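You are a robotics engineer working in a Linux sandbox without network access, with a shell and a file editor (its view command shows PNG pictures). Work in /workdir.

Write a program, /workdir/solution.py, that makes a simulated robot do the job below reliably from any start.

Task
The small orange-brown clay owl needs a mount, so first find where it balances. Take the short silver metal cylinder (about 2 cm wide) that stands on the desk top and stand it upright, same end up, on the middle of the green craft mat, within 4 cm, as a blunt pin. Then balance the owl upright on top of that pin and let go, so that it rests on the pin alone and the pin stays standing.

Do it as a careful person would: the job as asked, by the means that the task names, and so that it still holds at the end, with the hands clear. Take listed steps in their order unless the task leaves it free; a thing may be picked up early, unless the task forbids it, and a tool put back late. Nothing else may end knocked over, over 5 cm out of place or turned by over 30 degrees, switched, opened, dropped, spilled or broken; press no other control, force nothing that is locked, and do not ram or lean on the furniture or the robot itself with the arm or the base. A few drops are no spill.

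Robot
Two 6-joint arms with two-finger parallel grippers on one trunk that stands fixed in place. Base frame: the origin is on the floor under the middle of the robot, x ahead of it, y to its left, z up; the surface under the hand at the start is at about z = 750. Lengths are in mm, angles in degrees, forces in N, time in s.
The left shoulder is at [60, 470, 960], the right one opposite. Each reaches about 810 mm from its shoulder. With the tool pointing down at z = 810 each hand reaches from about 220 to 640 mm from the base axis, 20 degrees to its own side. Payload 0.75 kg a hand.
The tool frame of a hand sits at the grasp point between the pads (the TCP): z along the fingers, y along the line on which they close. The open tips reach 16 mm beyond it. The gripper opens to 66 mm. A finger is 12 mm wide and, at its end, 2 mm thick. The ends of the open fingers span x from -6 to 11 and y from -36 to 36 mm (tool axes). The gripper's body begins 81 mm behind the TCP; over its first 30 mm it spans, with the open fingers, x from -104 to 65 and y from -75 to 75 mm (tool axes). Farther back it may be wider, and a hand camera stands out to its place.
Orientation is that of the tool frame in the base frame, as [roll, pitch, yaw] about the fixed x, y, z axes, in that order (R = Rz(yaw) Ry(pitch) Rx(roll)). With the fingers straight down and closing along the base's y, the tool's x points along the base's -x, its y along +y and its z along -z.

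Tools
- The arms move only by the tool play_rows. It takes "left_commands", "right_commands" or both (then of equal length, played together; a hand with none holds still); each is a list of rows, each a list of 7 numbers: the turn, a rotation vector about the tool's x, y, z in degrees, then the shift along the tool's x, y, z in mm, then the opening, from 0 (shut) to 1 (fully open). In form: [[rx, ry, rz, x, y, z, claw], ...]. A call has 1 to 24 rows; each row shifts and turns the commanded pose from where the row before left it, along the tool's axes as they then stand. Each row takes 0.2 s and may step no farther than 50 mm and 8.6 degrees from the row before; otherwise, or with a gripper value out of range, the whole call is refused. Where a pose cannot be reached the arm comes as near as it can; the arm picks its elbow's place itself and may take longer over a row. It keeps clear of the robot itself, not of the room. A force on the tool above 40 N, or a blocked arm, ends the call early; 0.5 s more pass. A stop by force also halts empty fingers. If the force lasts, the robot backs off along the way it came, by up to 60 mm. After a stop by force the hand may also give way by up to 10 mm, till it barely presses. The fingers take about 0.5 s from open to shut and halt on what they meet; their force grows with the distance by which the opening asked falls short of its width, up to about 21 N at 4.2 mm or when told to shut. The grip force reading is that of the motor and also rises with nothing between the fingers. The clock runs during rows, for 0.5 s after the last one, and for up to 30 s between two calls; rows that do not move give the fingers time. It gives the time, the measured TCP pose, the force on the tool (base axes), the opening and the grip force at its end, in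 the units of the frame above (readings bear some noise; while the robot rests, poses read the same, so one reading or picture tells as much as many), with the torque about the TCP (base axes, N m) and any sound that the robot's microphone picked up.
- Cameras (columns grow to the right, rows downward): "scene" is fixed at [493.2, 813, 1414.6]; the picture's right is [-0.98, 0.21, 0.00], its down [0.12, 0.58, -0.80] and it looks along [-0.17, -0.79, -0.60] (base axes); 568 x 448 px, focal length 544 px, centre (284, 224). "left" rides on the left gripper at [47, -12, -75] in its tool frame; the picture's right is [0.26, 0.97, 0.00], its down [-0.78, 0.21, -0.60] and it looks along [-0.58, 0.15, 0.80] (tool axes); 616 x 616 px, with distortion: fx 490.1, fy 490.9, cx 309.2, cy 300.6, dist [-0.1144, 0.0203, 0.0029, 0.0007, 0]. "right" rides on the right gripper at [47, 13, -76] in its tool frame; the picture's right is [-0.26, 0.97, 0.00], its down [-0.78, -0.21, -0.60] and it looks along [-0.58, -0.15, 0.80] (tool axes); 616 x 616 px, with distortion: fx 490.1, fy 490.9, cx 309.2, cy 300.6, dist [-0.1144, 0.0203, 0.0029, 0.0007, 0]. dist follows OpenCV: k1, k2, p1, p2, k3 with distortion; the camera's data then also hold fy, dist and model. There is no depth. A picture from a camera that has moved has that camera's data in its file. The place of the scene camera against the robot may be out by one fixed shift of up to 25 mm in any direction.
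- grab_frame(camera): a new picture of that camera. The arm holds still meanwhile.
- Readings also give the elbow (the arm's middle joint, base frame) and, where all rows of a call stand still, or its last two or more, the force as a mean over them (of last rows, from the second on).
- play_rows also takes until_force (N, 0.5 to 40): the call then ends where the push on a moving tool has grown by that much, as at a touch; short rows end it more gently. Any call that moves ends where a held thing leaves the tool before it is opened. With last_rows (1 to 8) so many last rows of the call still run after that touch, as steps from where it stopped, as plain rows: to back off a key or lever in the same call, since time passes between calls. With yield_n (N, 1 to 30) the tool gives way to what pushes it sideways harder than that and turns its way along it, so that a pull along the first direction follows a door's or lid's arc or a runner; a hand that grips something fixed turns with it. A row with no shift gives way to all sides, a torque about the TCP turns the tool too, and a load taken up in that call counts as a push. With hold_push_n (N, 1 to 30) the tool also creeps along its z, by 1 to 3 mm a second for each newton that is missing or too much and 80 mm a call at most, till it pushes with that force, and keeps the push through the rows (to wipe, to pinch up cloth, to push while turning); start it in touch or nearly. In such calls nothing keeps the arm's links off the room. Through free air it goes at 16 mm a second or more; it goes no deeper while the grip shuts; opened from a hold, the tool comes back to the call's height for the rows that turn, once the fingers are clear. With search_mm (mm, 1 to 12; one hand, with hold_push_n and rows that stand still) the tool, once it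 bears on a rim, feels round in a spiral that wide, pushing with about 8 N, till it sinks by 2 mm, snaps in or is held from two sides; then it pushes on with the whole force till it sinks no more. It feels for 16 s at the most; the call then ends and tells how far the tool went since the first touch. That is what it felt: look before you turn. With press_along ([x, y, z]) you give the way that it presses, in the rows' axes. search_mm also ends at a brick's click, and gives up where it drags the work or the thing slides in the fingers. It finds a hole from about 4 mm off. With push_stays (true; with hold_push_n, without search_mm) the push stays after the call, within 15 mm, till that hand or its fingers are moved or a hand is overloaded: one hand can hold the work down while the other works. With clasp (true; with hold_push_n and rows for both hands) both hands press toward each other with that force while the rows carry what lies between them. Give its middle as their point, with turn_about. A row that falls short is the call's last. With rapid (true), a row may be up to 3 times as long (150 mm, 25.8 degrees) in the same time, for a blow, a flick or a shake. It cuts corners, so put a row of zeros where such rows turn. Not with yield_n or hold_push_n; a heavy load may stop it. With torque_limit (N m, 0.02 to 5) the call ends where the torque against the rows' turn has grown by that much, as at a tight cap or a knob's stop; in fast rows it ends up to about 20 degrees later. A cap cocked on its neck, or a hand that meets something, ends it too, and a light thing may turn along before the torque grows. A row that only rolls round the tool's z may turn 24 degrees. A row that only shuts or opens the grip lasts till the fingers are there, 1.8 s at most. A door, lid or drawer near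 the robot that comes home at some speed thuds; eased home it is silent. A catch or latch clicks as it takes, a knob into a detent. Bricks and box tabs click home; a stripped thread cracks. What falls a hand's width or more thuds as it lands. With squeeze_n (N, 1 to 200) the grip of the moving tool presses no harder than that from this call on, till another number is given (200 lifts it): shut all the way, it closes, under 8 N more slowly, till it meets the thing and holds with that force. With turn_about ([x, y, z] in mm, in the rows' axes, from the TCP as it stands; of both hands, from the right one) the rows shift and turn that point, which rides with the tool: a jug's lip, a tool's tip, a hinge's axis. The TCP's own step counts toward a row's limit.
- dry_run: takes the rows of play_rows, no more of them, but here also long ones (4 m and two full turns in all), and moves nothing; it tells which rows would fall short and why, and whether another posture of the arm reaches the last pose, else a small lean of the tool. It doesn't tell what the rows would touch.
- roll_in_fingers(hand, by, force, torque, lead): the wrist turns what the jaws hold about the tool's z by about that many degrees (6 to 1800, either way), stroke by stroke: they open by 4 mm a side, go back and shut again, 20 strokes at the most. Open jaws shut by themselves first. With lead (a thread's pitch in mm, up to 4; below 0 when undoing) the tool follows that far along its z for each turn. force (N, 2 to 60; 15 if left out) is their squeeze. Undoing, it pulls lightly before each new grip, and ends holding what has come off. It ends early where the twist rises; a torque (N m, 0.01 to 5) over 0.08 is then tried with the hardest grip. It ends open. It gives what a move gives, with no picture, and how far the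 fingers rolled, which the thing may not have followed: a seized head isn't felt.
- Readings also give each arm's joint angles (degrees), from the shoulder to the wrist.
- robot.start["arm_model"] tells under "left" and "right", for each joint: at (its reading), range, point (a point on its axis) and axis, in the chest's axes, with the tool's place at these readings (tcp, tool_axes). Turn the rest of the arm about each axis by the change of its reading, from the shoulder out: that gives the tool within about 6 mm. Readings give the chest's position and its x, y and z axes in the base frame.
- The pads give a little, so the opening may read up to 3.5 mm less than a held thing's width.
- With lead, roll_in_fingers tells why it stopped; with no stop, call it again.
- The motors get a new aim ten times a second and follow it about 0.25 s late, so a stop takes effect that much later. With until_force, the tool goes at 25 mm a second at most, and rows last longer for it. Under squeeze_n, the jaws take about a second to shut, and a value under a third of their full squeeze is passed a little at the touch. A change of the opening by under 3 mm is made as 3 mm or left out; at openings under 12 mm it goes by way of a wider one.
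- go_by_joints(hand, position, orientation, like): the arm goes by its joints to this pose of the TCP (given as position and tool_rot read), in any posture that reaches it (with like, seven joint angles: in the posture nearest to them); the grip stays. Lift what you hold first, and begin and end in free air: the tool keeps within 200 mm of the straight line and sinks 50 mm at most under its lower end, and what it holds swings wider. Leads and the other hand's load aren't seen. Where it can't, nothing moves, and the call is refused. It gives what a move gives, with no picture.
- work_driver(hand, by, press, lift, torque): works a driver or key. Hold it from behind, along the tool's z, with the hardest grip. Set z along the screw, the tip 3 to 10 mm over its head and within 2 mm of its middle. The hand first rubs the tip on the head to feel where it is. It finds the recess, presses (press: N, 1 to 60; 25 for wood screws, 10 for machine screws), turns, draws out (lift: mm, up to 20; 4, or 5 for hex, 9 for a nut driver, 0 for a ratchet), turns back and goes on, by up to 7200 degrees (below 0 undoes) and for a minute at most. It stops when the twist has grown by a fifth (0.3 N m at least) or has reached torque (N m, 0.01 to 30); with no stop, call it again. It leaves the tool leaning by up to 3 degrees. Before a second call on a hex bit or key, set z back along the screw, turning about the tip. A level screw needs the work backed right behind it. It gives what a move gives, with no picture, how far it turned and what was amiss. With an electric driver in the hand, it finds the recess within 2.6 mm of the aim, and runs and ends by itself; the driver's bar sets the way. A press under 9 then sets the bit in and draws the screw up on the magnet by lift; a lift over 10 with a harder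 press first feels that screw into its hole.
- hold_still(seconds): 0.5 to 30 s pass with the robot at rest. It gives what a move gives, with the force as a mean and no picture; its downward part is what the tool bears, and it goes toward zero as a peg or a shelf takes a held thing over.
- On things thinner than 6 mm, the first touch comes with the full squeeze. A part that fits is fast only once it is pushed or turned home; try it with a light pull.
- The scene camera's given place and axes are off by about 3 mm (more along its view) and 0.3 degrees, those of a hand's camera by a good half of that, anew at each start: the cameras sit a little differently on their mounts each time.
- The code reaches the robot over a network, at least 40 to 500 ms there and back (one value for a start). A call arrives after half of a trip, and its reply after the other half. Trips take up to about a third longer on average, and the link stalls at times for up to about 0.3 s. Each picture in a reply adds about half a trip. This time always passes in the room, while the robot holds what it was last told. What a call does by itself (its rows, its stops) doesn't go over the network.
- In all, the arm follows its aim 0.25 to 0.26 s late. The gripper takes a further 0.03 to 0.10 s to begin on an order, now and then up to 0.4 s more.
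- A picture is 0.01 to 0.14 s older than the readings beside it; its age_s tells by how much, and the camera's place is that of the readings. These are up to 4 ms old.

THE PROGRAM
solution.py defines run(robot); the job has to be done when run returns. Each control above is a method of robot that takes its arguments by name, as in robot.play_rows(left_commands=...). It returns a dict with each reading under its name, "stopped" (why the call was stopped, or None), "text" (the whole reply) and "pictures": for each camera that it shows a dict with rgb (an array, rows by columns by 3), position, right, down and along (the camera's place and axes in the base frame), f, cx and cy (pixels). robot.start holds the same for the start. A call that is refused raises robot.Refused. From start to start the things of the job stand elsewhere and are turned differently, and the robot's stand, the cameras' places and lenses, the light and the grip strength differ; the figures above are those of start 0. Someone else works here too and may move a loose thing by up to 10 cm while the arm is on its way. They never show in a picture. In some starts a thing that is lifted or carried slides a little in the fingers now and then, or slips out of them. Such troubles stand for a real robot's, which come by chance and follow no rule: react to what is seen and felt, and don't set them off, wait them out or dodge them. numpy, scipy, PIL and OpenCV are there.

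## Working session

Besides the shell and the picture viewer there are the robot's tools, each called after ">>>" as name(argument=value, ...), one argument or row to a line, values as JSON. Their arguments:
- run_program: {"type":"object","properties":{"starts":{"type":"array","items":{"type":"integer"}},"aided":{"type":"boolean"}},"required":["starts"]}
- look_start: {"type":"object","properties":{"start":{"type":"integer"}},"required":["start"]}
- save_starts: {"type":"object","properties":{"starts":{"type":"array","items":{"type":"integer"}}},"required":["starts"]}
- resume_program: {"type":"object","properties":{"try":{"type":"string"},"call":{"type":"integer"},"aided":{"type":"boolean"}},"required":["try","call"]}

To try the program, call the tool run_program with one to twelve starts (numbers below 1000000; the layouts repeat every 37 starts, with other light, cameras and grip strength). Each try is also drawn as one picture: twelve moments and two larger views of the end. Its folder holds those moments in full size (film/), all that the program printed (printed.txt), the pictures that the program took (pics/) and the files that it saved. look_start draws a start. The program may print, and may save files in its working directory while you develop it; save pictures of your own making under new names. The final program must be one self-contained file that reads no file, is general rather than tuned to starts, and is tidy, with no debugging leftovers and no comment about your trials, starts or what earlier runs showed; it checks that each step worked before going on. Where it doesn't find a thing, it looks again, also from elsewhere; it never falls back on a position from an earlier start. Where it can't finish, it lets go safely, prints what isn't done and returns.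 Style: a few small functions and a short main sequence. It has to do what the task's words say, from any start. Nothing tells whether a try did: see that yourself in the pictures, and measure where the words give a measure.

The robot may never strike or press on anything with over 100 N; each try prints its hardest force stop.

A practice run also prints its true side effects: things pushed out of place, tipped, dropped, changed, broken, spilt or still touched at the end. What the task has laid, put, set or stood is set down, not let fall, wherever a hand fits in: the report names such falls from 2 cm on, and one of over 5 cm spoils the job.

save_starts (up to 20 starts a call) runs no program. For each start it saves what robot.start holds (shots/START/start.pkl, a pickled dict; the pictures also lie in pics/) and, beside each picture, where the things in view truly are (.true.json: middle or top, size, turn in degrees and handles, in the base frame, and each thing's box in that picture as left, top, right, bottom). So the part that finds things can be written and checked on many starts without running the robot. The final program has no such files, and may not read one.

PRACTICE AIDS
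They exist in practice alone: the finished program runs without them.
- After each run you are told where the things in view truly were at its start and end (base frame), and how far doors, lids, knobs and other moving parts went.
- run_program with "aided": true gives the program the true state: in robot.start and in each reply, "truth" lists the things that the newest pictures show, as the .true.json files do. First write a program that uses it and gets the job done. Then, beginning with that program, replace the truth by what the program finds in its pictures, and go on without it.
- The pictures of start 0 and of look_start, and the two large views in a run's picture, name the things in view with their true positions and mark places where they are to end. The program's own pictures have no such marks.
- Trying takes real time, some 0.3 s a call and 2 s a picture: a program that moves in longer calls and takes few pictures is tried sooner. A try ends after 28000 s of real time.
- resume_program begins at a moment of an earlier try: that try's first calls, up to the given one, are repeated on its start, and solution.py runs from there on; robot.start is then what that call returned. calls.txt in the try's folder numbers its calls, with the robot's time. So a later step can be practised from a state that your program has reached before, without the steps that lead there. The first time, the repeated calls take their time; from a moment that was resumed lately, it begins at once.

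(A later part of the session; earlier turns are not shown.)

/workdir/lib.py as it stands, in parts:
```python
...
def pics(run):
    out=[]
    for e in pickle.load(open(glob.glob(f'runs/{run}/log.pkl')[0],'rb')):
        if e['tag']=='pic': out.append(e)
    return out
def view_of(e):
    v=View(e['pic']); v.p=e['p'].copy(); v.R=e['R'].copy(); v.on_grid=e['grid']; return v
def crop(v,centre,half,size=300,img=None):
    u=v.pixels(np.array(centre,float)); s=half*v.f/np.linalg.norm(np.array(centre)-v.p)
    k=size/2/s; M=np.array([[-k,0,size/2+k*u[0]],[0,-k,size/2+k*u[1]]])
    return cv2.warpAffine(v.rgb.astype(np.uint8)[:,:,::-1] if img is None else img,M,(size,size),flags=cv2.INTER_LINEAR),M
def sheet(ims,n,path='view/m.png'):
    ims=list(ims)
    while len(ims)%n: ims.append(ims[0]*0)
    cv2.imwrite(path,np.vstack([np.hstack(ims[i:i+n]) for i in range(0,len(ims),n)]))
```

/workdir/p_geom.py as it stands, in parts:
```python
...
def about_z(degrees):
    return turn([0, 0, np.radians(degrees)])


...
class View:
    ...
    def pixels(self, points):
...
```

View /workdir/view/m.png

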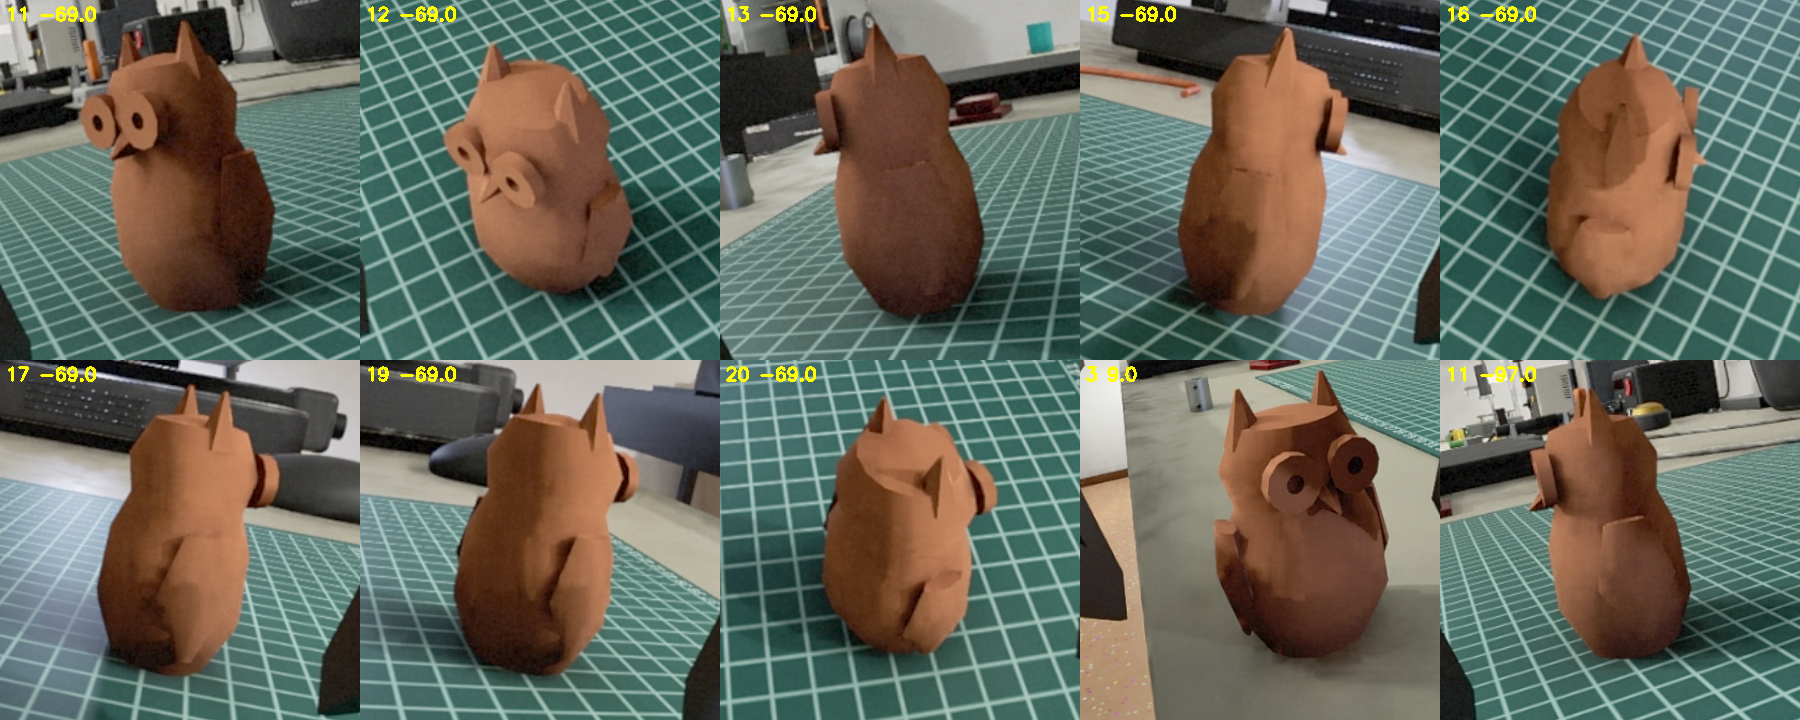

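```bash
cd /workdir && ls && cat p_geom.py && cat p_arm.py
```

```text
an1.py
an2.py
an3.py
an4.py
dev.py
grid.py
kin.py
lib.py
mont.py
p_arm.py
p_arm0.py
p_geom.py
pics
pm.py
probe.py
probe_head.py
runs
shots
solution.py
start0
tab.py
view
"""Stand the metal cylinder on the middle of the craft mat and balance the clay owl on it."""
import cv2
import numpy as np
from scipy.ndimage import map_coordinates
from scipy.optimize import least_squares
from scipy.spatial.transform import Rotation

UP = np.array([0.0, 0.0, 1.0])
DESK_Z = 750.0
MAT_Z = 752.0
MAT_SIZE = np.array([370.0, 500.0])
CELL = 10.0                                   # pitch of the mat's printed grid


class Trouble(Exception):
    """A step did not work."""


# ---------------------------------------------------------------- geometry

def turn(vector):
    """Rotation matrix of a rotation vector in radians."""
    return cv2.Rodrigues(np.array(vector, float))[0]


def rotvec(matrix):
    return Rotation.from_matrix(matrix).as_rotvec()


def about_z(degrees):
    return turn([0, 0, np.radians(degrees)])


def about_y(degrees):
    return turn([0, np.radians(degrees), 0])


def unit(vectors):
    return vectors / np.linalg.norm(vectors, axis=-1, keepdims=True)


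def tool_axes(heading, tilt):
    """Tool that points down, leaned by tilt toward heading, with level jaws."""
    return about_z(heading) @ about_y(180 - tilt)


# ---------------------------------------------------------------- pictures

class View:
    """A picture with its camera's place p and axes R (right, down, along)."""

    def __init__(self, picture):
        self.rgb = picture["rgb"].astype(np.float32)
        self.p = np.array(picture["position"], float)
        self.R = turn(rotvec(np.array([picture[k] for k in ("right", "down", "along")], float).T))
        self.f = picture["f"]
        self.K = np.array([[self.f, 0, picture["cx"]], [0, picture.get("fy", self.f), picture["cy"]], [0, 0, 1]])
        self.dist = np.array(picture.get("dist", np.zeros(5)), float)
        self.on_grid = False
        r, g, b = cv2.split(cv2.GaussianBlur(self.rgb, (0, 0), 1.0) + 4)
        green = (g > 1.3 * r) & (g > 0.97 * b) & (b > 1.08 * r) & (g > 22)
        self.mat = cv2.morphologyEx(green.astype(np.uint8), cv2.MORPH_CLOSE, np.ones((9, 9), np.uint8))
        self.desk = ((self.mat == 0) & (g > 35) & (r > 0.8 * g) & (r < 1.4 * g)).astype(np.uint8)

    def rays(self, pixels):
        flat = cv2.undistortPoints(np.array(pixels, float).reshape(-1, 1, 2), self.K, self.dist).reshape(-1, 2)
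        return np.c_[flat, np.ones(len(flat))] @ self.R.T

    def on_level(self, pixels, z):
        rays = self.rays(pixels)
        return self.p + rays * ((z - self.p[2]) / np.minimum(rays[:, 2:], -1e-3))

    def pixels(self, points):
        c = (points - self.p) @ self.R
        x, y = (np.clip(c[..., i] / np.maximum(c[..., 2], 1e-3), -1.3, 1.3) for i in (0, 1))
        k1, k2, p1, p2, k3 = self.dist
        r = x * x + y * y
        gain = 1 + r * (k1 + r * (k2 + r * k3))
        bent = np.stack([x * gain + 2 * p1 * x * y + p2 * (r + 2 * x * x),
                         y * gain + 2 * p2 * x * y + p1 * (r + 2 * y * y)], -1)
        return bent * self.K.diagonal()[:2] + self.K[:2, 2]

    def inside(self, pixels):
        return ((pixels > 2) & (pixels < np.array(self.rgb.shape[1::-1]) - 3)).all(-1)


def sample(image, pixels):
    return map_coordinates(image, [pixels[..., 1], pixels[..., 0]], order=1, output=float)


# ---------------------------------------------------------------- the mat as a ruler

def grid_lines(view):
    """Rays to points on the mat's white lines, and the normals of the planes through these lines."""
    grey = cv2.GaussianBlur(view.rgb.mean(2), (0, 0), 1.3)
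    gy, gx = np.gradient(grey)
    (gxy, gxx), gyy = np.gradient(gx), np.gradient(gy)[0]
    half = np.hypot((gxx - gyy) / 2, gxy)
    across, along = (gxx + gyy) / 2 - half, (gxx + gyy) / 2 + half
    angle = 0.5 * np.arctan2(-2 * gxy, gyy - gxx)
    normal = np.dstack([np.cos(angle), np.sin(angle)])
    offset = (gx * normal[..., 0] + gy * normal[..., 1]) / np.maximum(-across, 1e-6)
    ridge = (across < -0.012 * grey) & (abs(along) < -0.3 * across) & (abs(offset) < 0.55)
    y, x = np.nonzero(ridge & (cv2.erode(view.mat, np.ones((5, 5), np.uint8)) > 0))
    if len(x) < 200:
        return None
    y, x = y[::len(x) // 5000 + 1], x[::len(x) // 5000 + 1]
    pixels = np.c_[x, y] + offset[y, x, None] * normal[y, x]
    rays = view.rays(pixels)
    return unit(rays), unit(np.cross(rays, view.rays(pixels + normal[y, x, ::-1] * [1, -1])))


def slants(rays, normals, twist):
    """How far each bit of line is from lying at a fixed x, and at a fixed y."""
    R = turn(twist)
    return ((normals @ R.T)[:, :2] / np.sqrt(1 - (rays @ R.T)[:, :2] ** 2))[:, ::-1]


def fit_grid(view, yaws):
    """The camera's true axes in the grid's frame and its place up to whole cells, or None."""
    lines = grid_lines(view)
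    if lines is None:
        return None
    rays, normals = lines
    leans, few = np.radians([-6, -3, 0, 3, 6]), slice(None, None, len(rays) // 400 + 1)
    twist = min((rotvec(about_z(-yaw) @ turn([a, b, 0])) for a in leans for b in leans for yaw in yaws),
                key=lambda t: np.minimum(abs(slants(rays[few], normals[few], t)).min(1), 0.12).mean())
    off = abs(slants(rays, normals, twist))
    family, seen, height = off.argmin(1), rays @ turn(twist).T, max(view.p[2] - MAT_Z, 20)
    flat = seen[:, :2] / np.maximum(-seen[:, 2:], 1e-3)
    place = flat[np.arange(len(flat)), family]
    spacing = view.f * CELL / height / (1 + place ** 2)
    keep = (off.min(1) < 0.15) & (off.max(1) > 0.3) & (seen[:, 2] < -0.1) & (spacing > 5)
    rays, family, flat, place, spacing = (a[keep] for a in (rays, family, flat, place, spacing))
    if np.bincount(family, minlength=2).min() < 60:
        return None

    def misses(x, part):
        d = rays[part] @ turn(x[:3]).T
        at = x[3:5][family[part]] - x[5] * d[np.arange(len(d)), family[part]] / d[:, 2]
        return ((at / CELL + 0.5) % 1 - 0.5) * spacing[part]

    # Lock on to a well seen patch of the grid, then take in more and more of it.
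    steep = np.argsort((flat ** 2).sum(1))
    for seed in steep[[len(steep) // 8, len(steep) // 3, len(steep) // 25]]:
        away = np.linalg.norm(flat - flat[seed], axis=1) * height
        patch = away < max(35, np.sort(away)[100])
        heights = np.arange(max(0.93 * height - 14, 15), 1.07 * height + 14, height / 200)
        waves = np.exp(2j * np.pi * heights[:, None] * place[patch] / CELL)
        waves = np.stack([waves[:, family[patch] == i].sum(1) for i in (0, 1)], 1)
        best = abs(waves).sum(1).argmax()
        x = np.r_[twist, -np.angle(waves[best]) * CELL / 2 / np.pi, heights[best]]
        for reach in away[patch].max() * np.array([1, 1.5, 2.2, 3.5, 6, 99]):
            x = least_squares(lambda x: np.r_[misses(x, away <= reach), 20 * (x[:3] - twist)], x,
                              loss="cauchy", f_scale=0.7, x_scale=[0.01] * 3 + [1] * 3, ftol=1e-4).x
        if (abs(misses(x, away >= 0)) < 0.7).mean() > 0.7:
            return turn(x[:3]) @ view.R, np.r_[x[3:5], MAT_Z + x[5]]
    return None


class Mat:
    """The craft mat: its middle and turn in the base frame. Its grid tells where a camera truly is."""

    def __init__(self, middle, yaw):
        self.middle, self.yaw, self.R = np.r_[middle[:2], MAT_Z], yaw, about_z(yaw)

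    def covers(self, point, margin=0):
        return (abs((point - self.middle) @ self.R)[..., :2] < MAT_SIZE / 2 + margin).all(-1)

    def edge_fit(self, view, axis, shift):
        """How well two opposite edges, shifted along their axis, lie between green and bare desk."""
        votes = 0.0
        for side in (-1, 1):
            edge = np.zeros((60, 3))
            edge[:, 1 - axis] = np.linspace(-0.48, 0.48, 60) * MAT_SIZE[1 - axis]
            edge[:, axis] = side * MAT_SIZE[axis] / 2 + shift
            inner, outer = (view.pixels(self.middle + (edge + side * out * np.eye(3)[axis]) @ self.R.T)
                            for out in (-4, 5))
            clear = view.inside(inner) & view.inside(outer) & (np.linalg.norm(inner - outer, axis=1) > 4)
            votes += (clear * sample(view.mat, inner) * sample(view.desk, outer)).sum()
        return votes

    def edge_shift(self, view, cells):
        """By how many whole cells, up to so many, the mat's edges lie elsewhere in this view; and the votes."""
        shifts = CELL * np.arange(-cells, cells + 1)
        votes = np.array([[self.edge_fit(view, axis, s) - abs(s) / 100 for s in shifts] for axis in (0, 1)])
        return np.r_[shifts[votes.argmax(1)] * (votes.max(1) > 10), 0] @ self.R.T, votes.max(1)

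    def fix(self, view):
        """Put the view's camera where the grid and the edges say it is."""
        fit = fit_grid(view, self.yaw + np.arange(-9, 10, 3))
        if fit is None:
            return
        R, p = fit
        corner = self.middle - self.R @ np.r_[MAT_SIZE / 2, MAT_Z]
        p[:2] += CELL * np.round(((view.p - corner) @ self.R - p)[:2] / CELL)
        view.R, view.p, view.on_grid = self.R @ R, corner + self.R @ p, True
        if view.p[2] > MAT_Z + 150:
            view.p = view.p - self.edge_shift(view, 2)[0]


# ---------------------------------------------------------------- arms

SHOULDER = {"left": np.array([60.0, 470.0, 960.0]), "right": np.array([60.0, -470.0, 960.0])}
UPPER_ARM, ELBOW_CRANK, FOREARM, HAND = 305.9, 11.23, 300.0, 199.7
FULL_OPENING = 66.0


def forward(hand, q):
    """Place and axes of the tool at the joint angles q."""
    R = about_z(q[0])
    p = SHOULDER[hand] + UPPER_ARM * (R @ about_y(q[1] + ELBOW_CRANK))[:, 2]
    R = R @ about_y(q[1] + q[2])
    p = p + FOREARM * R[:, 2]
    R = R @ about_z(q[3]) @ about_y(q[4]) @ about_z(q[5])
    return p + HAND * R[:, 2], R


def inverse(hand, p, R):
    """Joint angles, elbow up, that give this tool pose; None if it is too far."""
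    d = p - HAND * R[:, 2] - SHOULDER[hand]
    span = np.linalg.norm(d)
    if not 50 < span < UPPER_ARM + FOREARM - 1:
        return None
    lift = np.arccos((UPPER_ARM ** 2 + span ** 2 - FOREARM ** 2) / (2 * UPPER_ARM * span))
    bend = np.arccos((span ** 2 - UPPER_ARM ** 2 - FOREARM ** 2) / (2 * UPPER_ARM * FOREARM))
    q = np.degrees([np.arctan2(d[1], d[0]), np.arccos(d[2] / span) - lift, bend]) + [0, -ELBOW_CRANK, ELBOW_CRANK]
    M = (about_z(q[0]) @ about_y(q[1] + q[2])).T @ R
    return np.r_[q, np.degrees([np.arctan2(M[1, 2], M[0, 2]), np.arccos(M[2, 2]), np.arctan2(M[2, 1], -M[2, 0])])]


def between(start, end, step):
    """Tool poses on the straight way from start to end, the last one included."""
    (p0, R0), (p1, R1) = start, end
    twist = rotvec(R1 @ R0.T)
    n = int(max(np.linalg.norm(p1 - p0) / step, np.linalg.norm(twist) * 250 / step)) + 1
    return [(p0 + (p1 - p0) * k, turn(twist * k) @ R0) for k in np.arange(1, n + 1) / n]


class Arm:
    """One arm. Poses are true ones: the joints' zero errors and their friction are allowed for here."""

    def __init__(self, robot, hand):
        self.robot, self.hand, self.reading = robot, hand, robot.start
        self.command = self.read_pose()           # where the motors were last told to be
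        self.opening = 1.0
        self.extra_lag = np.zeros((2, 6))         # learnt on the way, for rising and falling joint angles
        self.zero_errors, self.shift, self.fixes = np.zeros(6), np.zeros(3), []

    def read_pose(self):
        return (np.array(self.reading[self.hand + "_position"], float),
                Rotation.from_euler("xyz", self.reading[self.hand + "_tool_rot"], degrees=True).as_matrix())

    def joints(self):
        return inverse(self.hand, *self.read_pose())

    def pose(self):
        p, R = forward(self.hand, self.joints() + self.zero_errors)
        return p + self.shift, R

    def width(self):
        return self.reading[self.hand + "_width"]

    def lag(self, q):
        """Where friction and weight leave each joint against its command, when rising and when falling."""
        weight = -0.7 * np.sin(np.radians(q[3]))
        return self.extra_lag + [[-0.12, -0.1 + 0.011 * q[1], -0.25, weight - 0.15, -0.4, -0.2 - weight / 2],
                                 [0.12, 1.6 + 0.026 * q[1], 0.8, weight + 0.15, 0.4, 0.2 - weight / 2]]

    def play(self, rows, **options):
        for first in range(0, len(rows), 24):
            part = [[float(v) for v in row] + [self.opening] for row in rows[first:first + 24]]
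            self.reading = self.robot.play_rows(**{self.hand + "_commands": part}, **options)
            if self.reading["stopped"]:
                self.command = forward(self.hand, self.joints() - self.lag(self.joints()).mean(0))
                return False
        return True

    def go(self, *poses, step=25):
        """Move along straight ways through these poses."""
        q, aim, rows = self.joints(), inverse(self.hand, *self.command), []
        way, command = np.full(6, -1), self.command
        for start, end in zip((self.pose(),) + poses, poses):
            for p, R in between(start, end, step):
                goal = inverse(self.hand, p - self.shift, R)
                if goal is None:
                    raise Trouble(f"the {self.hand} hand does not reach there")
                goal -= self.zero_errors
                moves = abs(goal - q) > [0.03, 0.06, 0.06, 0.2, 0.1, 0.2]
                way[moves], q[moves] = (goal < q)[moves], goal[moves]
                aim[moves] = (goal - self.lag(goal)[way, np.arange(6)])[moves]
                for pose in between(command, forward(self.hand, aim), 36):
                    rows.append([*np.degrees(rotvec(command[1].T @ pose[1])), *(pose[0] - command[0]) @ command[1]])
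                    command = pose
        self.command = command
        if not self.play(rows + [np.zeros(6)]):
            raise Trouble(f"the {self.hand} hand was stopped: {self.reading['stopped']}")
        miss = self.joints() - q
        TRACE(self, 'go', poses[-1], miss, way, aim)
        if abs(miss).max() > 6:
            self.command = self.read_pose()
            raise Trouble(f"the {self.hand} hand fell short")
        moved = np.nonzero(way >= 0)[0]
        self.extra_lag[way[moved], moved] += 0.5 * np.clip(miss[moved], -0.6, 0.6)

    def settle(self, p, R, within=1.0):
        """Go to a pose, and again until the hand is there."""
        for _ in range(4):
            self.go((p, R), step=12)
            if np.linalg.norm(self.pose()[0] - p) < within:
                break

    def grip(self, width, **options):
        self.opening = float(np.clip(width / FULL_OPENING, 0, 1))
        self.play([np.zeros(6)] * 3, **options)

    def look(self, mat):
        """A picture with the camera's true pose; where the grid shows, the arm is calibrated on it."""
        view = View(self.robot.grab_frame(camera=self.hand)["pictures"][self.hand])
        p, R = self.read_pose()
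        place, axes = (view.p - p) @ R, R.T @ view.R
        p, R = self.pose()
        view.p, view.R = p + R @ place, R @ axes
        if mat is not None:
            mat.fix(view)
        if view.on_grid:
            R = view.R @ axes.T
            self.calibrate(view.p - R @ place, R)
        return view

    def calibrate(self, p, R):
        def misses(errors):
            turns = [np.degrees(rotvec(seen @ forward(self.hand, q + errors)[1].T)) / 0.2 for q, seen in self.fixes]
            return np.r_[np.ravel(turns), errors / [0.15, 0.15, 0.15, 3, 3, 3]]

        self.fixes = self.fixes[-11:] + [(self.joints(), R)]
        self.zero_errors = least_squares(misses, self.zero_errors, loss="soft_l1").x
        self.shift = p - forward(self.hand, self.joints() + self.zero_errors)[0]
```

```bash
cd /workdir && cat dev.py probe.py lib.py pm.py; ls runs; cat shots/0/pics/*scene*.true.json | head -80
```

```text
# ---------------------------------------------------------------- development only
import pickle
LOG = []; VERBOSE = 0
np.set_printoptions(suppress=True, precision=1, linewidth=200)
def TRACE(arm, tag, pose, miss, way, aim):
    LOG.append(dict(tag='move', h=arm.hand, q=arm.joints(), aim=aim.copy(), way=way.copy(), miss=miss, err=arm.pose()[0]-pose[0], t=arm.reading['t'], f=arm.reading[arm.hand+'_contact_force']))
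    VERBOSE and print('   %5.1f %s go'%(arm.reading['t'],arm.hand[0]), pose[0], 'err', arm.pose()[0]-pose[0], 'miss', miss, 'way', way, 'F', arm.reading[arm.hand+'_contact_force'], 'SHORT' if 'short' in arm.reading['text'] else '')
class Spy:
    def __init__(s, robot): s.robot = robot; s.start = robot.start; s.Refused = robot.Refused; s.truth = {}; s.note(robot.start)
    def note(s, r):
        s.now = {t['name'].split()[-1]: t for t in r.get('truth', []) if t['name'] in ('clay owl', 'shaft coupler', 'green craft mat')}
        s.truth.update(s.now)
    def __getattr__(s, k): return getattr(s.robot, k)
    def grab_frame(s, camera):
        r = s.robot.grab_frame(camera=camera); s.note(r); s.last = r
        return r
_look = Arm.look
def look(self, mat):
    v = _look(self, mat); r = self.robot
    LOG.append(dict(tag='pic', h=self.hand, pic=r.last['pictures'][self.hand], p=v.p.copy(), R=v.R.copy(), grid=v.on_grid, truth=dict(r.now), tool=self.pose(), width=self.width(), t=self.reading['t'], reading={k: x for k, x in self.reading.items() if k != 'pictures'}))
    VERBOSE and print('  look', len([e for e in LOG if e['tag'] == 'pic']) - 1, self.hand, 'grid' if v.on_grid else 'NOGRID', self.zero_errors, self.shift, {k: (t['centre'], t.get('yaw'), t.get('tilt')) for k, t in r.now.items() if k != 'mat'})
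    return v
Arm.look = look
def run(robot):
    robot=Spy(robot)
    try: scan(robot)
    finally: pickle.dump(LOG,open('log.pkl','wb'))
def scan(robot):
    T=robot.truth; mat=Mat(np.array(T['mat']['centre']),0)
    L,Rr=Arm(robot,'left'),Arm(robot,'right')
    L.look(mat); Rr.look(mat)
    L.go((np.array([330,300,1000.]),tool_axes(-60,10)))
    owl=np.array(T['owl']['centre']); R=tool_axes(100,35); f=about_z(100)[:,0]
    g=owl+[0,0,2]
    Rr.go((g-f*70+UP*100,R),(g-f*70+UP*40,R)); Rr.look(mat)
    Rr.settle(g-f*30+UP*15,R); Rr.look(mat)
    Rr.settle(g,R); Rr.look(mat)
    Rr.grip(0,squeeze_n=12); print(Rr.width(),Rr.reading['right_finger_force']); Rr.look(mat)
    Rr.go((g+UP*12,R),step=6); Rr.look(mat)
    spot=np.array([mat.middle[0]-90,0,g[2]+2]); R=tool_axes(80,35); f=about_z(80)[:,0]
    Rr.go((spot+UP*10,R),step=15); Rr.look(mat)
    np.set_printoptions(precision=2)
    def show(tag): print(tag,Rr.joints()-inverse('right',*Rr.command),Rr.pose()[0]-spot,Rr.reading['right_contact_force'])
    show('arrive')
    for i in range(6): Rr.play([np.zeros(6)]); show('zero')
    for i in range(4): Rr.reading=robot.hold_still(seconds=.5); show('hold')
    for i in range(3): Rr.reading=robot.play_rows(left_commands=[[0,0,0,0,0,0,1]]); show('other')
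    for dz in(6,3,1,-1,-3):
        Rr.go((spot+UP*dz,R))
    Rr.look(mat)
    Rr.grip(66); Rr.look(mat)
    Rr.go((spot-f*40+UP*15,R),step=10); Rr.look(mat)
    for arm,azs in((Rr,(75,115)),(L,(-75,-95,-115))):
        for az in azs:
            f=about_z(az)[:,0]
            arm.go((spot-f*70+UP*90,tool_axes(az,20)))
            arm.go((spot-f*65+UP*3,tool_axes(az,40))); arm.look(mat)
            arm.go((spot-f*50+UP*55,tool_axes(az,10))); arm.look(mat)
            arm.go((spot-f*70+UP*90,tool_axes(az,20)))
        if arm is Rr: arm.go((np.array([330,-300,1000.]),tool_axes(60,10)))
import pickle,glob,sys,time
for _f in ('p_geom.py','p_arm.py','p_see.py'):
    try: exec(open(_f).read())
    except FileNotFoundError: pass
np.set_printoptions(suppress=True,precision=1,linewidth=200)
def pics(run):
    out=[]
    for e in pickle.load(open(glob.glob(f'runs/{run}/log.pkl')[0],'rb')):
        if e['tag']=='pic': out.append(e)
    return out
def view_of(e):
    v=View(e['pic']); v.p=e['p'].copy(); v.R=e['R'].copy(); v.on_grid=e['grid']; return v
def crop(v,centre,half,size=300,img=None):
    u=v.pixels(np.array(centre,float)); s=half*v.f/np.linalg.norm(np.array(centre)-v.p)
    k=size/2/s; M=np.array([[-k,0,size/2+k*u[0]],[0,-k,size/2+k*u[1]]])
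    return cv2.warpAffine(v.rgb.astype(np.uint8)[:,:,::-1] if img is None else img,M,(size,size),flags=cv2.INTER_LINEAR),M
def sheet(ims,n,path='view/m.png'):
    ims=list(ims)
    while len(ims)%n: ims.append(ims[0]*0)
    cv2.imwrite(path,np.vstack([np.hstack(ims[i:i+n]) for i in range(0,len(ims),n)]))
import sys,glob,cv2,numpy as np
# montage of a run's pictures (hand pictures turned upright)
run=sys.argv[1]; sel=sys.argv[2] if len(sys.argv)>2 else ':'; n=int(sys.argv[3]) if len(sys.argv)>3 else 3; sz=int(sys.argv[4]) if len(sys.argv)>4 else 616
fs=sorted(f for f in glob.glob(f'runs/{run}*/pics/*.png') if '/000_' not in f)
fs=eval(f'fs[{sel}]') if ':' in sel else [fs[int(i)] for i in sel.split(',')]
ims=[]
for f in fs:
    im=cv2.imread(f)
    if 'scene' in f: im=cv2.copyMakeBorder(im,0,616-448,0,616-568,0)
    else: im=im[::-1,::-1].copy()
    im=cv2.resize(im,(sz,sz),interpolation=cv2.INTER_AREA)
    cv2.putText(im,f.split('/')[-1][:-4],(5,20),0,0.6,(0,255,255),2); ims.append(im)
while len(ims)%n: ims.append(ims[0]*0)
cv2.imwrite('view/m.png',np.vstack([np.hstack(ims[i:i+n]) for i in range(0,len(ims),n)]))
003_start4
004_start4
005_start14
005_start2
005_start5
005_start9
006_start16
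007_start16
008_start10
009_start4
009_start6
{"time_s": 0.0, "things": [{"name": "shaft coupler", "centre": [258.0, 193.0, 762.0], "size": [19.0, 19.0, 25.0], "yaw": 71.0, "tilt": 0, "foot_top_z": [750.0, 775.0], "box": [337, 289, 350, 307]}, {"name": "green craft mat", "centre": [545.0, 122.0, 751.0], "size": [500.0, 370.0, 2.0], "yaw": -90.0, "tilt": 0, "foot_top_z": [750.0, 752.0], "box": [30, 205, 311, 448]}, {"name": "clay owl", "centre": [309.0, -136.0, 778.0], "size": [40.0, 34.0, 57.0], "yaw": 101.0, "tilt": 0, "foot_top_z": [750.0, 807.0], "box": [265, 173, 283, 204]}, {"name": "computer mouse", "centre": [365.0, -228.0, 765.0], "size": [66.0, 130.0, 31.0], "yaw": -96.0, "tilt": 0, "foot_top_z": [750.0, 781.0], "box": [212, 165, 271, 189]}, {"name": "motor mount", "centre": [399.0, 440.0, 758.0], "size": [68.0, 54.0, 17.0], "yaw": -90.0, "tilt": 0, "foot_top_z": [750.0, 767.0], "box": [271, 426, 315, 448]}, {"name": "filament tube", "centre": [556.0, -294.0, 1097.0], "corners": [[584.0, -186.0, 1024.0], [568.0, -178.0, 1076.0], [539.0, -455.0, 1047.0], [540.0, -455.0, 1029.0]], "top_z": 1190.0, "box": [116, 0, 147, 118]}]}
```

```bash
cd /workdir && python3 - <<'E'
from lib import *
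P=pics('009_start6')
ims=[]
for i in range(11,21):
    e=P[i]; v=view_of(e); o=e['truth']['owl']
    print(i,e['h'],e['grid'],o['centre'],o['yaw'],v.p)
    im,M=crop(v,o['centre'],40,380); ims.append(im)
sheet(ims,5)
E
```

```text
11 right True [457.0, 2.0, 780.0] -69.0 [ 406.3 -141.9  812.2]
12 right True [457.0, 2.0, 780.0] -69.0 [ 415.7 -100.1  902.6]
13 right True [457.0, 2.0, 780.0] -69.0 [ 505.8 -142.4  806.9]
14 right True [457.0, 2.0, 780.0] -69.0 [ 490.3 -105.   903.2]
15 left True [457.0, 2.0, 780.0] -69.0 [407.9 139.2 817.8]
16 left True [457.0, 2.0, 780.0] -69.0 [414.8  99.6 910. ]
17 left True [457.0, 2.0, 780.0] -69.0 [460.9 147.6 815.3]
18 left True [457.0, 2.0, 780.0] -69.0 [452.6 108.6 907.7]
19 left True [457.0, 2.0, 780.0] -69.0 [511.9 142.8 812.9]
20 left True [457.0, 2.0, 780.0] -69.0 [489.6 102.4 906.2]
```

View /workdir/view/m.png

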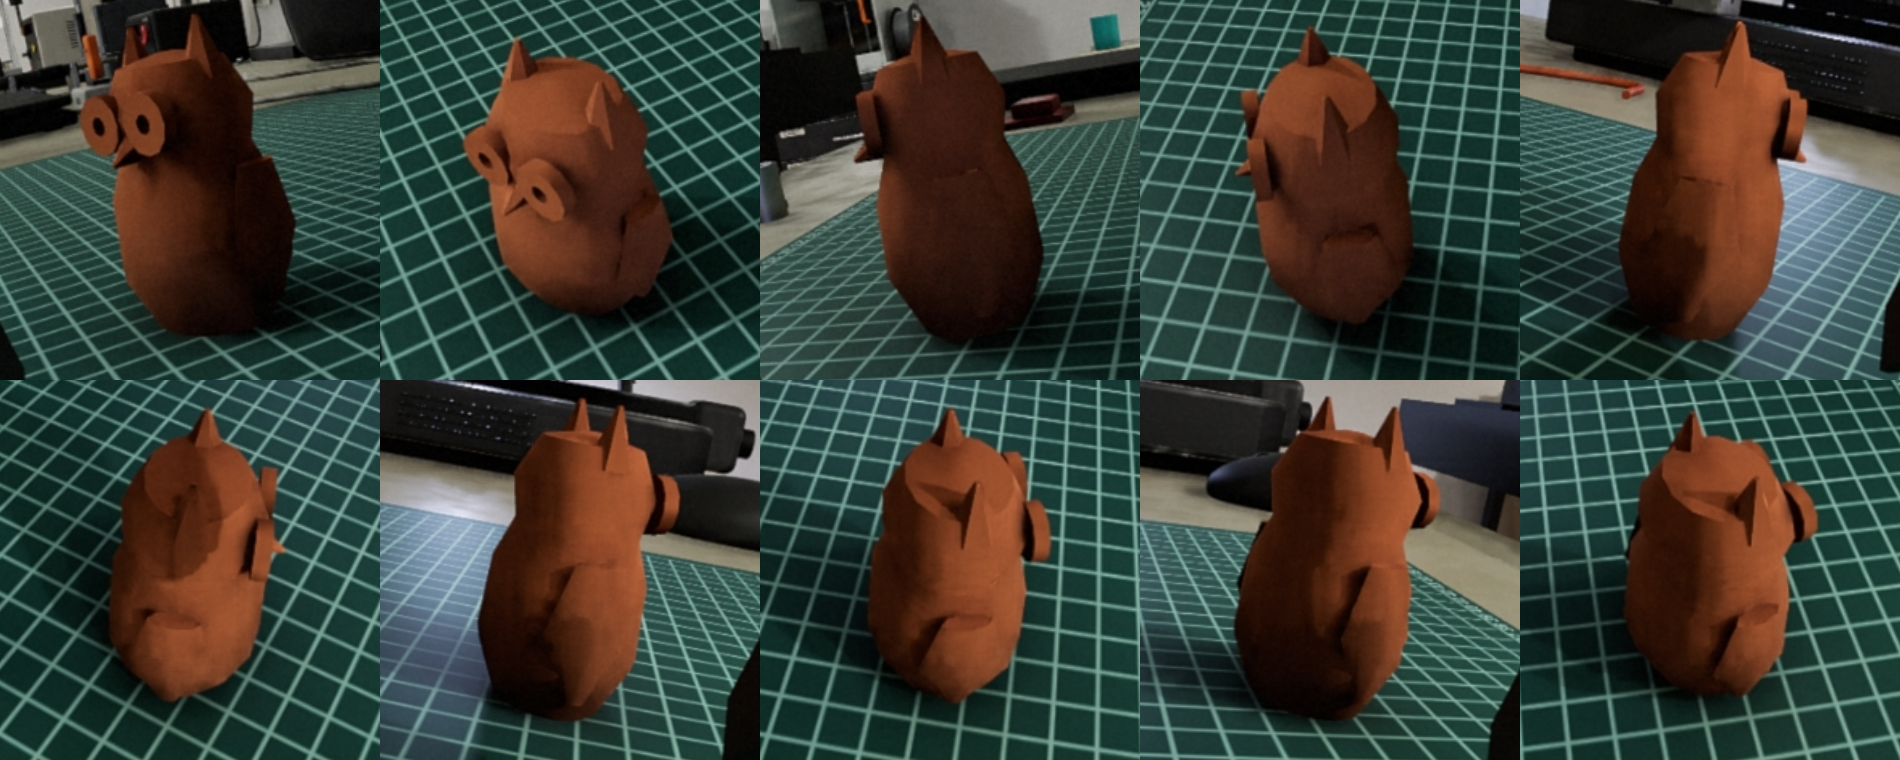

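```bash
cd /workdir && python3 - <<'E'
from lib import *
import json
S=set()
for s in range(40):
    for f in glob.glob(f'shots/{s}/pics/*.true.json'):
        for t in json.load(open(f))['things']:
            if t['name'] in('clay owl','shaft coupler'): S.add((t['name'],tuple(t['size']),tuple(t['foot_top_z'])))
print(S)
ims=[]
for run,idx in(('009_start6',[0,2,3,4,5,6,7,8,11,13,17]),('009_start4',[2,3,4,5,6]),('006_start16',None),('008_start10',None)):
    P=pics(run)
    for i in idx or range(len(P)):
        e=P[i]; v=view_of(e); o=e['truth'].get('owl')
        if o is None: continue
        r,g,b=cv2.split(cv2.GaussianBlur(v.rgb,(0,0),1.0)+3)
        c=np.log(r/g)
        vis=np.dstack([(c>0.3)*120,(c>0.45)*160,(c>0.6)*255]).astype(np.uint8)
        ims.append(np.hstack([crop(v,o['centre'],50,160)[0],crop(v,o['centre'],50,160,vis)[0]]))
print(len(ims)); sheet(ims[:36],6)
E
```

```text
{('clay owl', (40.0, 34.0, 57.0), (750.0, 807.0)), ('shaft coupler', (19.0, 19.0, 25.0), (750.0, 775.0))}
39
```

View /workdir/view/m.png

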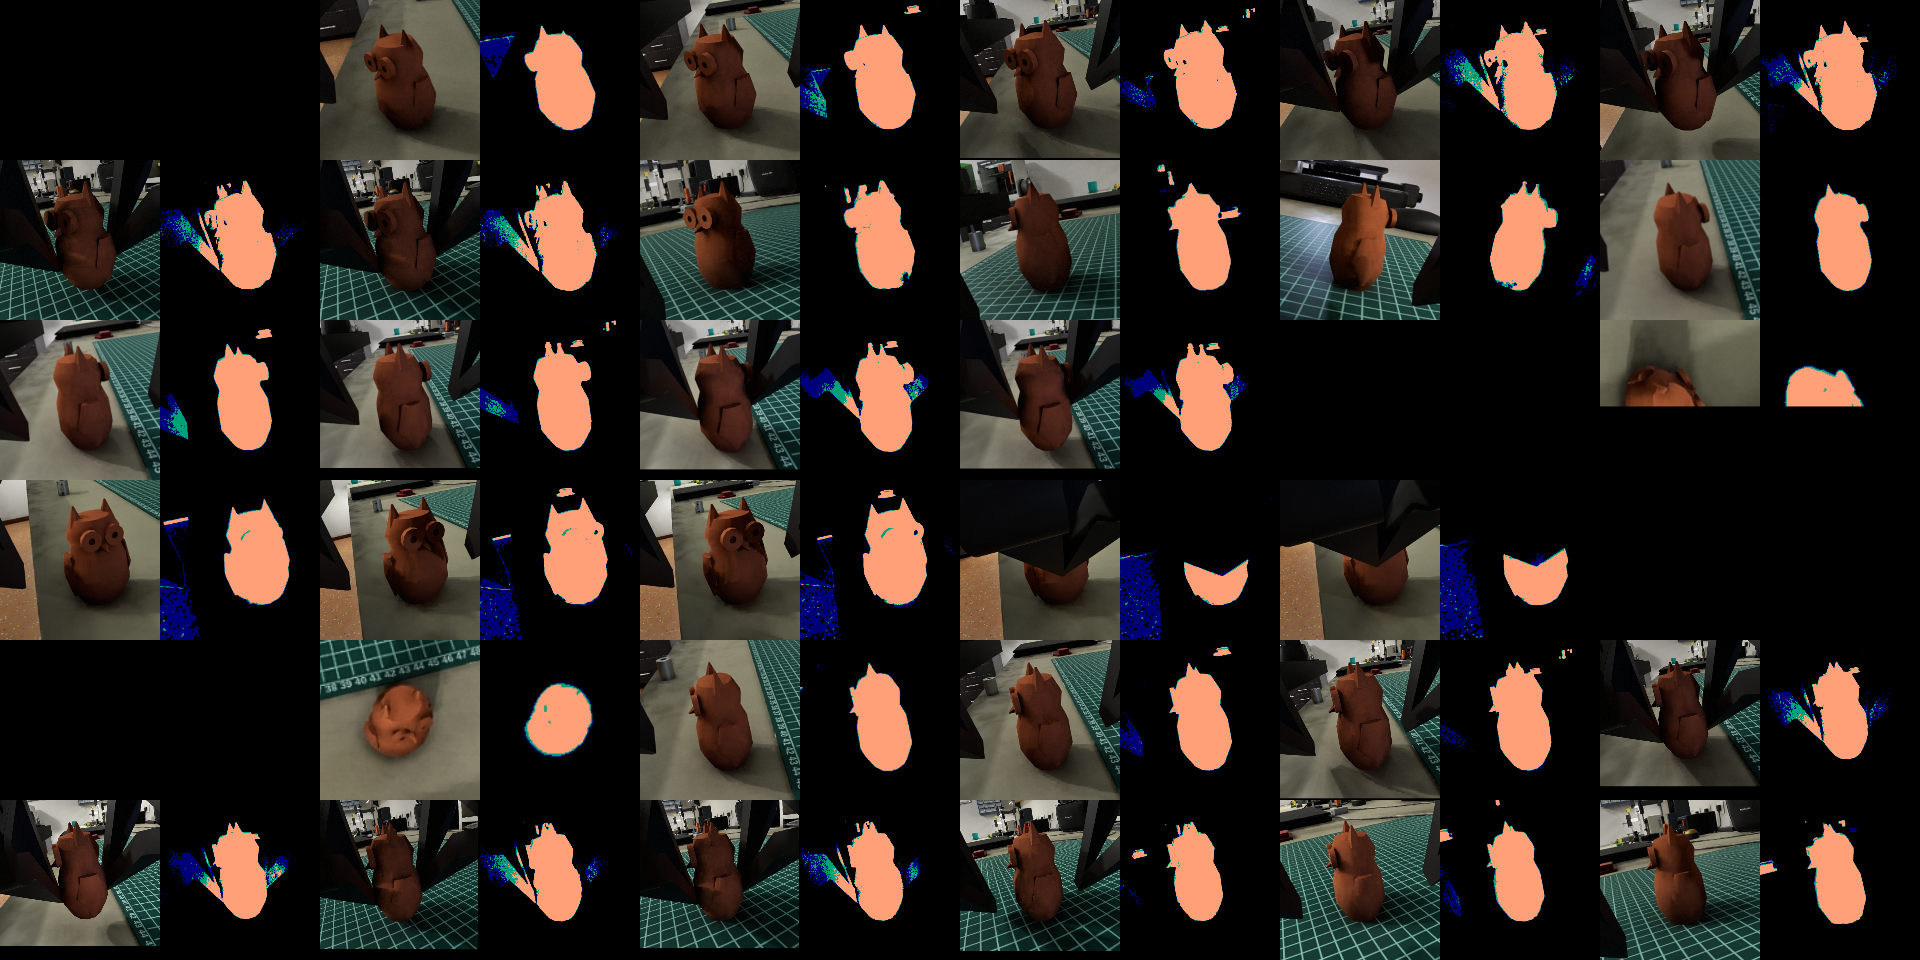

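```bash
cd /workdir && cat > fitowl.py <<'E'
from lib import *
P=pics('009_start6')[11:21]
def contour(v,centre):
    r,g,b=cv2.split(cv2.GaussianBlur(v.rgb,(0,0),0.8)+3)
    m=((r>1.6*g)&(r>1.8*b)).astype(np.uint8)
    m=cv2.morphologyEx(m,cv2.MORPH_OPEN,np.ones((2,2),np.uint8),anchor=(0,0)) if 0 else m
    cs=cv2.findContours(m,cv2.RETR_EXTERNAL,cv2.CHAIN_APPROX_NONE)[0]
    c=max(cs,key=cv2.contourArea)[:,0].astype(float)
    return c[::2]
A=np.radians(np.arange(0,360,15)); D=np.radians(np.arange(0,360,4)); DIRS=np.c_[np.cos(D),np.sin(D)].T
def sect(rows): return np.vstack([np.c_[x+a*np.cos(A),y+b*np.sin(A),z+0*A] for x,y,z,a,b in rows])
def parts(t):
    belly=[(0,0,0,t[0],t[1])]+[(0,t[2+4*i],t[3+4*i],t[4+4*i],t[5+4*i]) for i in range(4)]
    head=[belly[-1]]+[(0,t[18+4*i],t[19+4*i],t[20+4*i],t[21+4*i]) for i in range(2)]
    w=t[26:41].reshape(3,5); ex,ey,ez,er,eb=t[41:46]
    eye=[(ex,ey,ez+er*s,er*np.sqrt(1-s*s)*1.03,eb) for s in(-.92,-.4,.4,.92)]
    ear=[(t[46],t[47],46,t[48],t[48]),(t[49],t[50],t[51],.3,.3)]
    beak=[(0,t[52],t[53],.3,.3),(0,-12,39,2,2),(0,-12,35,2,2)]
    out=[sect(belly),sect(head),sect(beak)]
    for s in(w,eye,ear): out+=[sect(s),sect(s)*[-1,1,1]]
    return out,dict(belly=belly,head=head,wing=w,eye=eye,ear=ear,beak=beak)
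t0=np.array([11,9.5, 0,6,15,13, 0,14,18,15.5, 0,24,17,14.5, 0,35,13,11,  -1,42,14,12, -1,50,10,8,
  15,2,6,1,3, 17,2,17,3,8, 15,1,30,2,5,  6.5,-13,41,6,1.5, 8,-1,3.5,10,-1,57, -18,35],float)
V=[view_of(e) for e in P]; C=[contour(v,None) for v in V]
def sd(v,c,ps,p,R):
    h=np.array([(v.pixels(p+x@R.T)@DIRS).max(0) for x in ps])
    return ((c@DIRS)[:,None]-h).max(2).min(1)+0.5
def res(x):
    t=x[:len(t0)]; p=np.r_[x[-7:-5],752]; R=about_z(x[-5]); ps=parts(t)[0]
    r=[sd(v,c,ps,p+(np.r_[x[-4:-2],0] if e['h']=='left' else 0),R) for v,c,e in zip(V,C,P)]
    return np.r_[np.concatenate(r),(t-t0)*0.6,x[-4:]*2,(x[-5]+69)*5]
x=np.r_[t0,457,2,-69,0,0,0,0]
for fs in(4,1.0):
    s=least_squares(res,x,loss='cauchy',f_scale=fs,diff_step=None,max_nfev=25); x=s.x; print(np.median(abs(s.fun)),np.percentile(abs(s.fun),90))
np.set_printoptions(precision=1)
ps,d=parts(x[:len(t0)])
for k,r in d.items(): print(k,np.round(np.array(r,float),1).tolist())
print(x[-7:]); allp=np.vstack(ps); print(allp.min(0),allp.max(0))
ims=[]
for v,c in zip(V,C):
    im,M=crop(v,[457,2,780],40,380)
    for q in ps:
        u=v.pixels(np.r_[x[-7:-5],752]+q@about_z(x[-5]).T); u=u@M[:,:2].T+M[:,2]
        cv2.polylines(im,[cv2.convexHull(np.int32(u*8))],True,(255,255,0),1,cv2.LINE_AA,3)
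    ims.append(im)
sheet(ims,5)
E
time python3 fitowl.py
```

```text
0.650265641594558 2.3040767350629614
0.5706750016791773 2.3830379528548207
belly [[0.0, 0.0, 0.0, 13.0, 11.1], [0.0, 0.5, 5.5, 16.7, 13.6], [0.0, 0.2, 12.1, 19.2, 16.4], [0.0, 0.1, 27.8, 18.3, 15.7], [0.0, 0.2, 36.5, 14.7, 12.4]]
head [[0.0, 0.2, 36.5, 14.7, 12.4], [0.0, 0.1, 46.3, 16.3, 14.0], [0.0, 0.1, 55.9, 10.6, 9.6]]
wing [[16.5, 0.9, 6.0, 1.9, 2.7], [16.1, 1.1, 19.8, 5.5, 8.5], [16.1, 1.2, 33.4, 3.7, 5.2]]
eye [[7.4, -13.8, 39.5, 2.5, 1.1], [7.4, -13.8, 42.7, 5.8, 1.1], [7.4, -13.8, 47.7, 5.8, 1.1], [7.4, -13.8, 50.9, 2.5, 1.1]]
ear [[8.2, -0.2, 46.0, 5.5, 5.5], [10.7, 0.2, 63.9, 0.3, 0.3]]
beak [[0.0, -17.6, 39.4, 0.3, 0.3], [0.0, -12.0, 39.0, 2.0, 2.0], [0.0, -12.0, 35.0, 2.0, 2.0]]
[457.3   1.5 -68.2  -0.    0.5   0.    0. ]
[-21.5 -17.9   0. ] [21.5 16.6 63.9]
real	0m18.742s
user	0m22.888s
sys	0m0.190s
```

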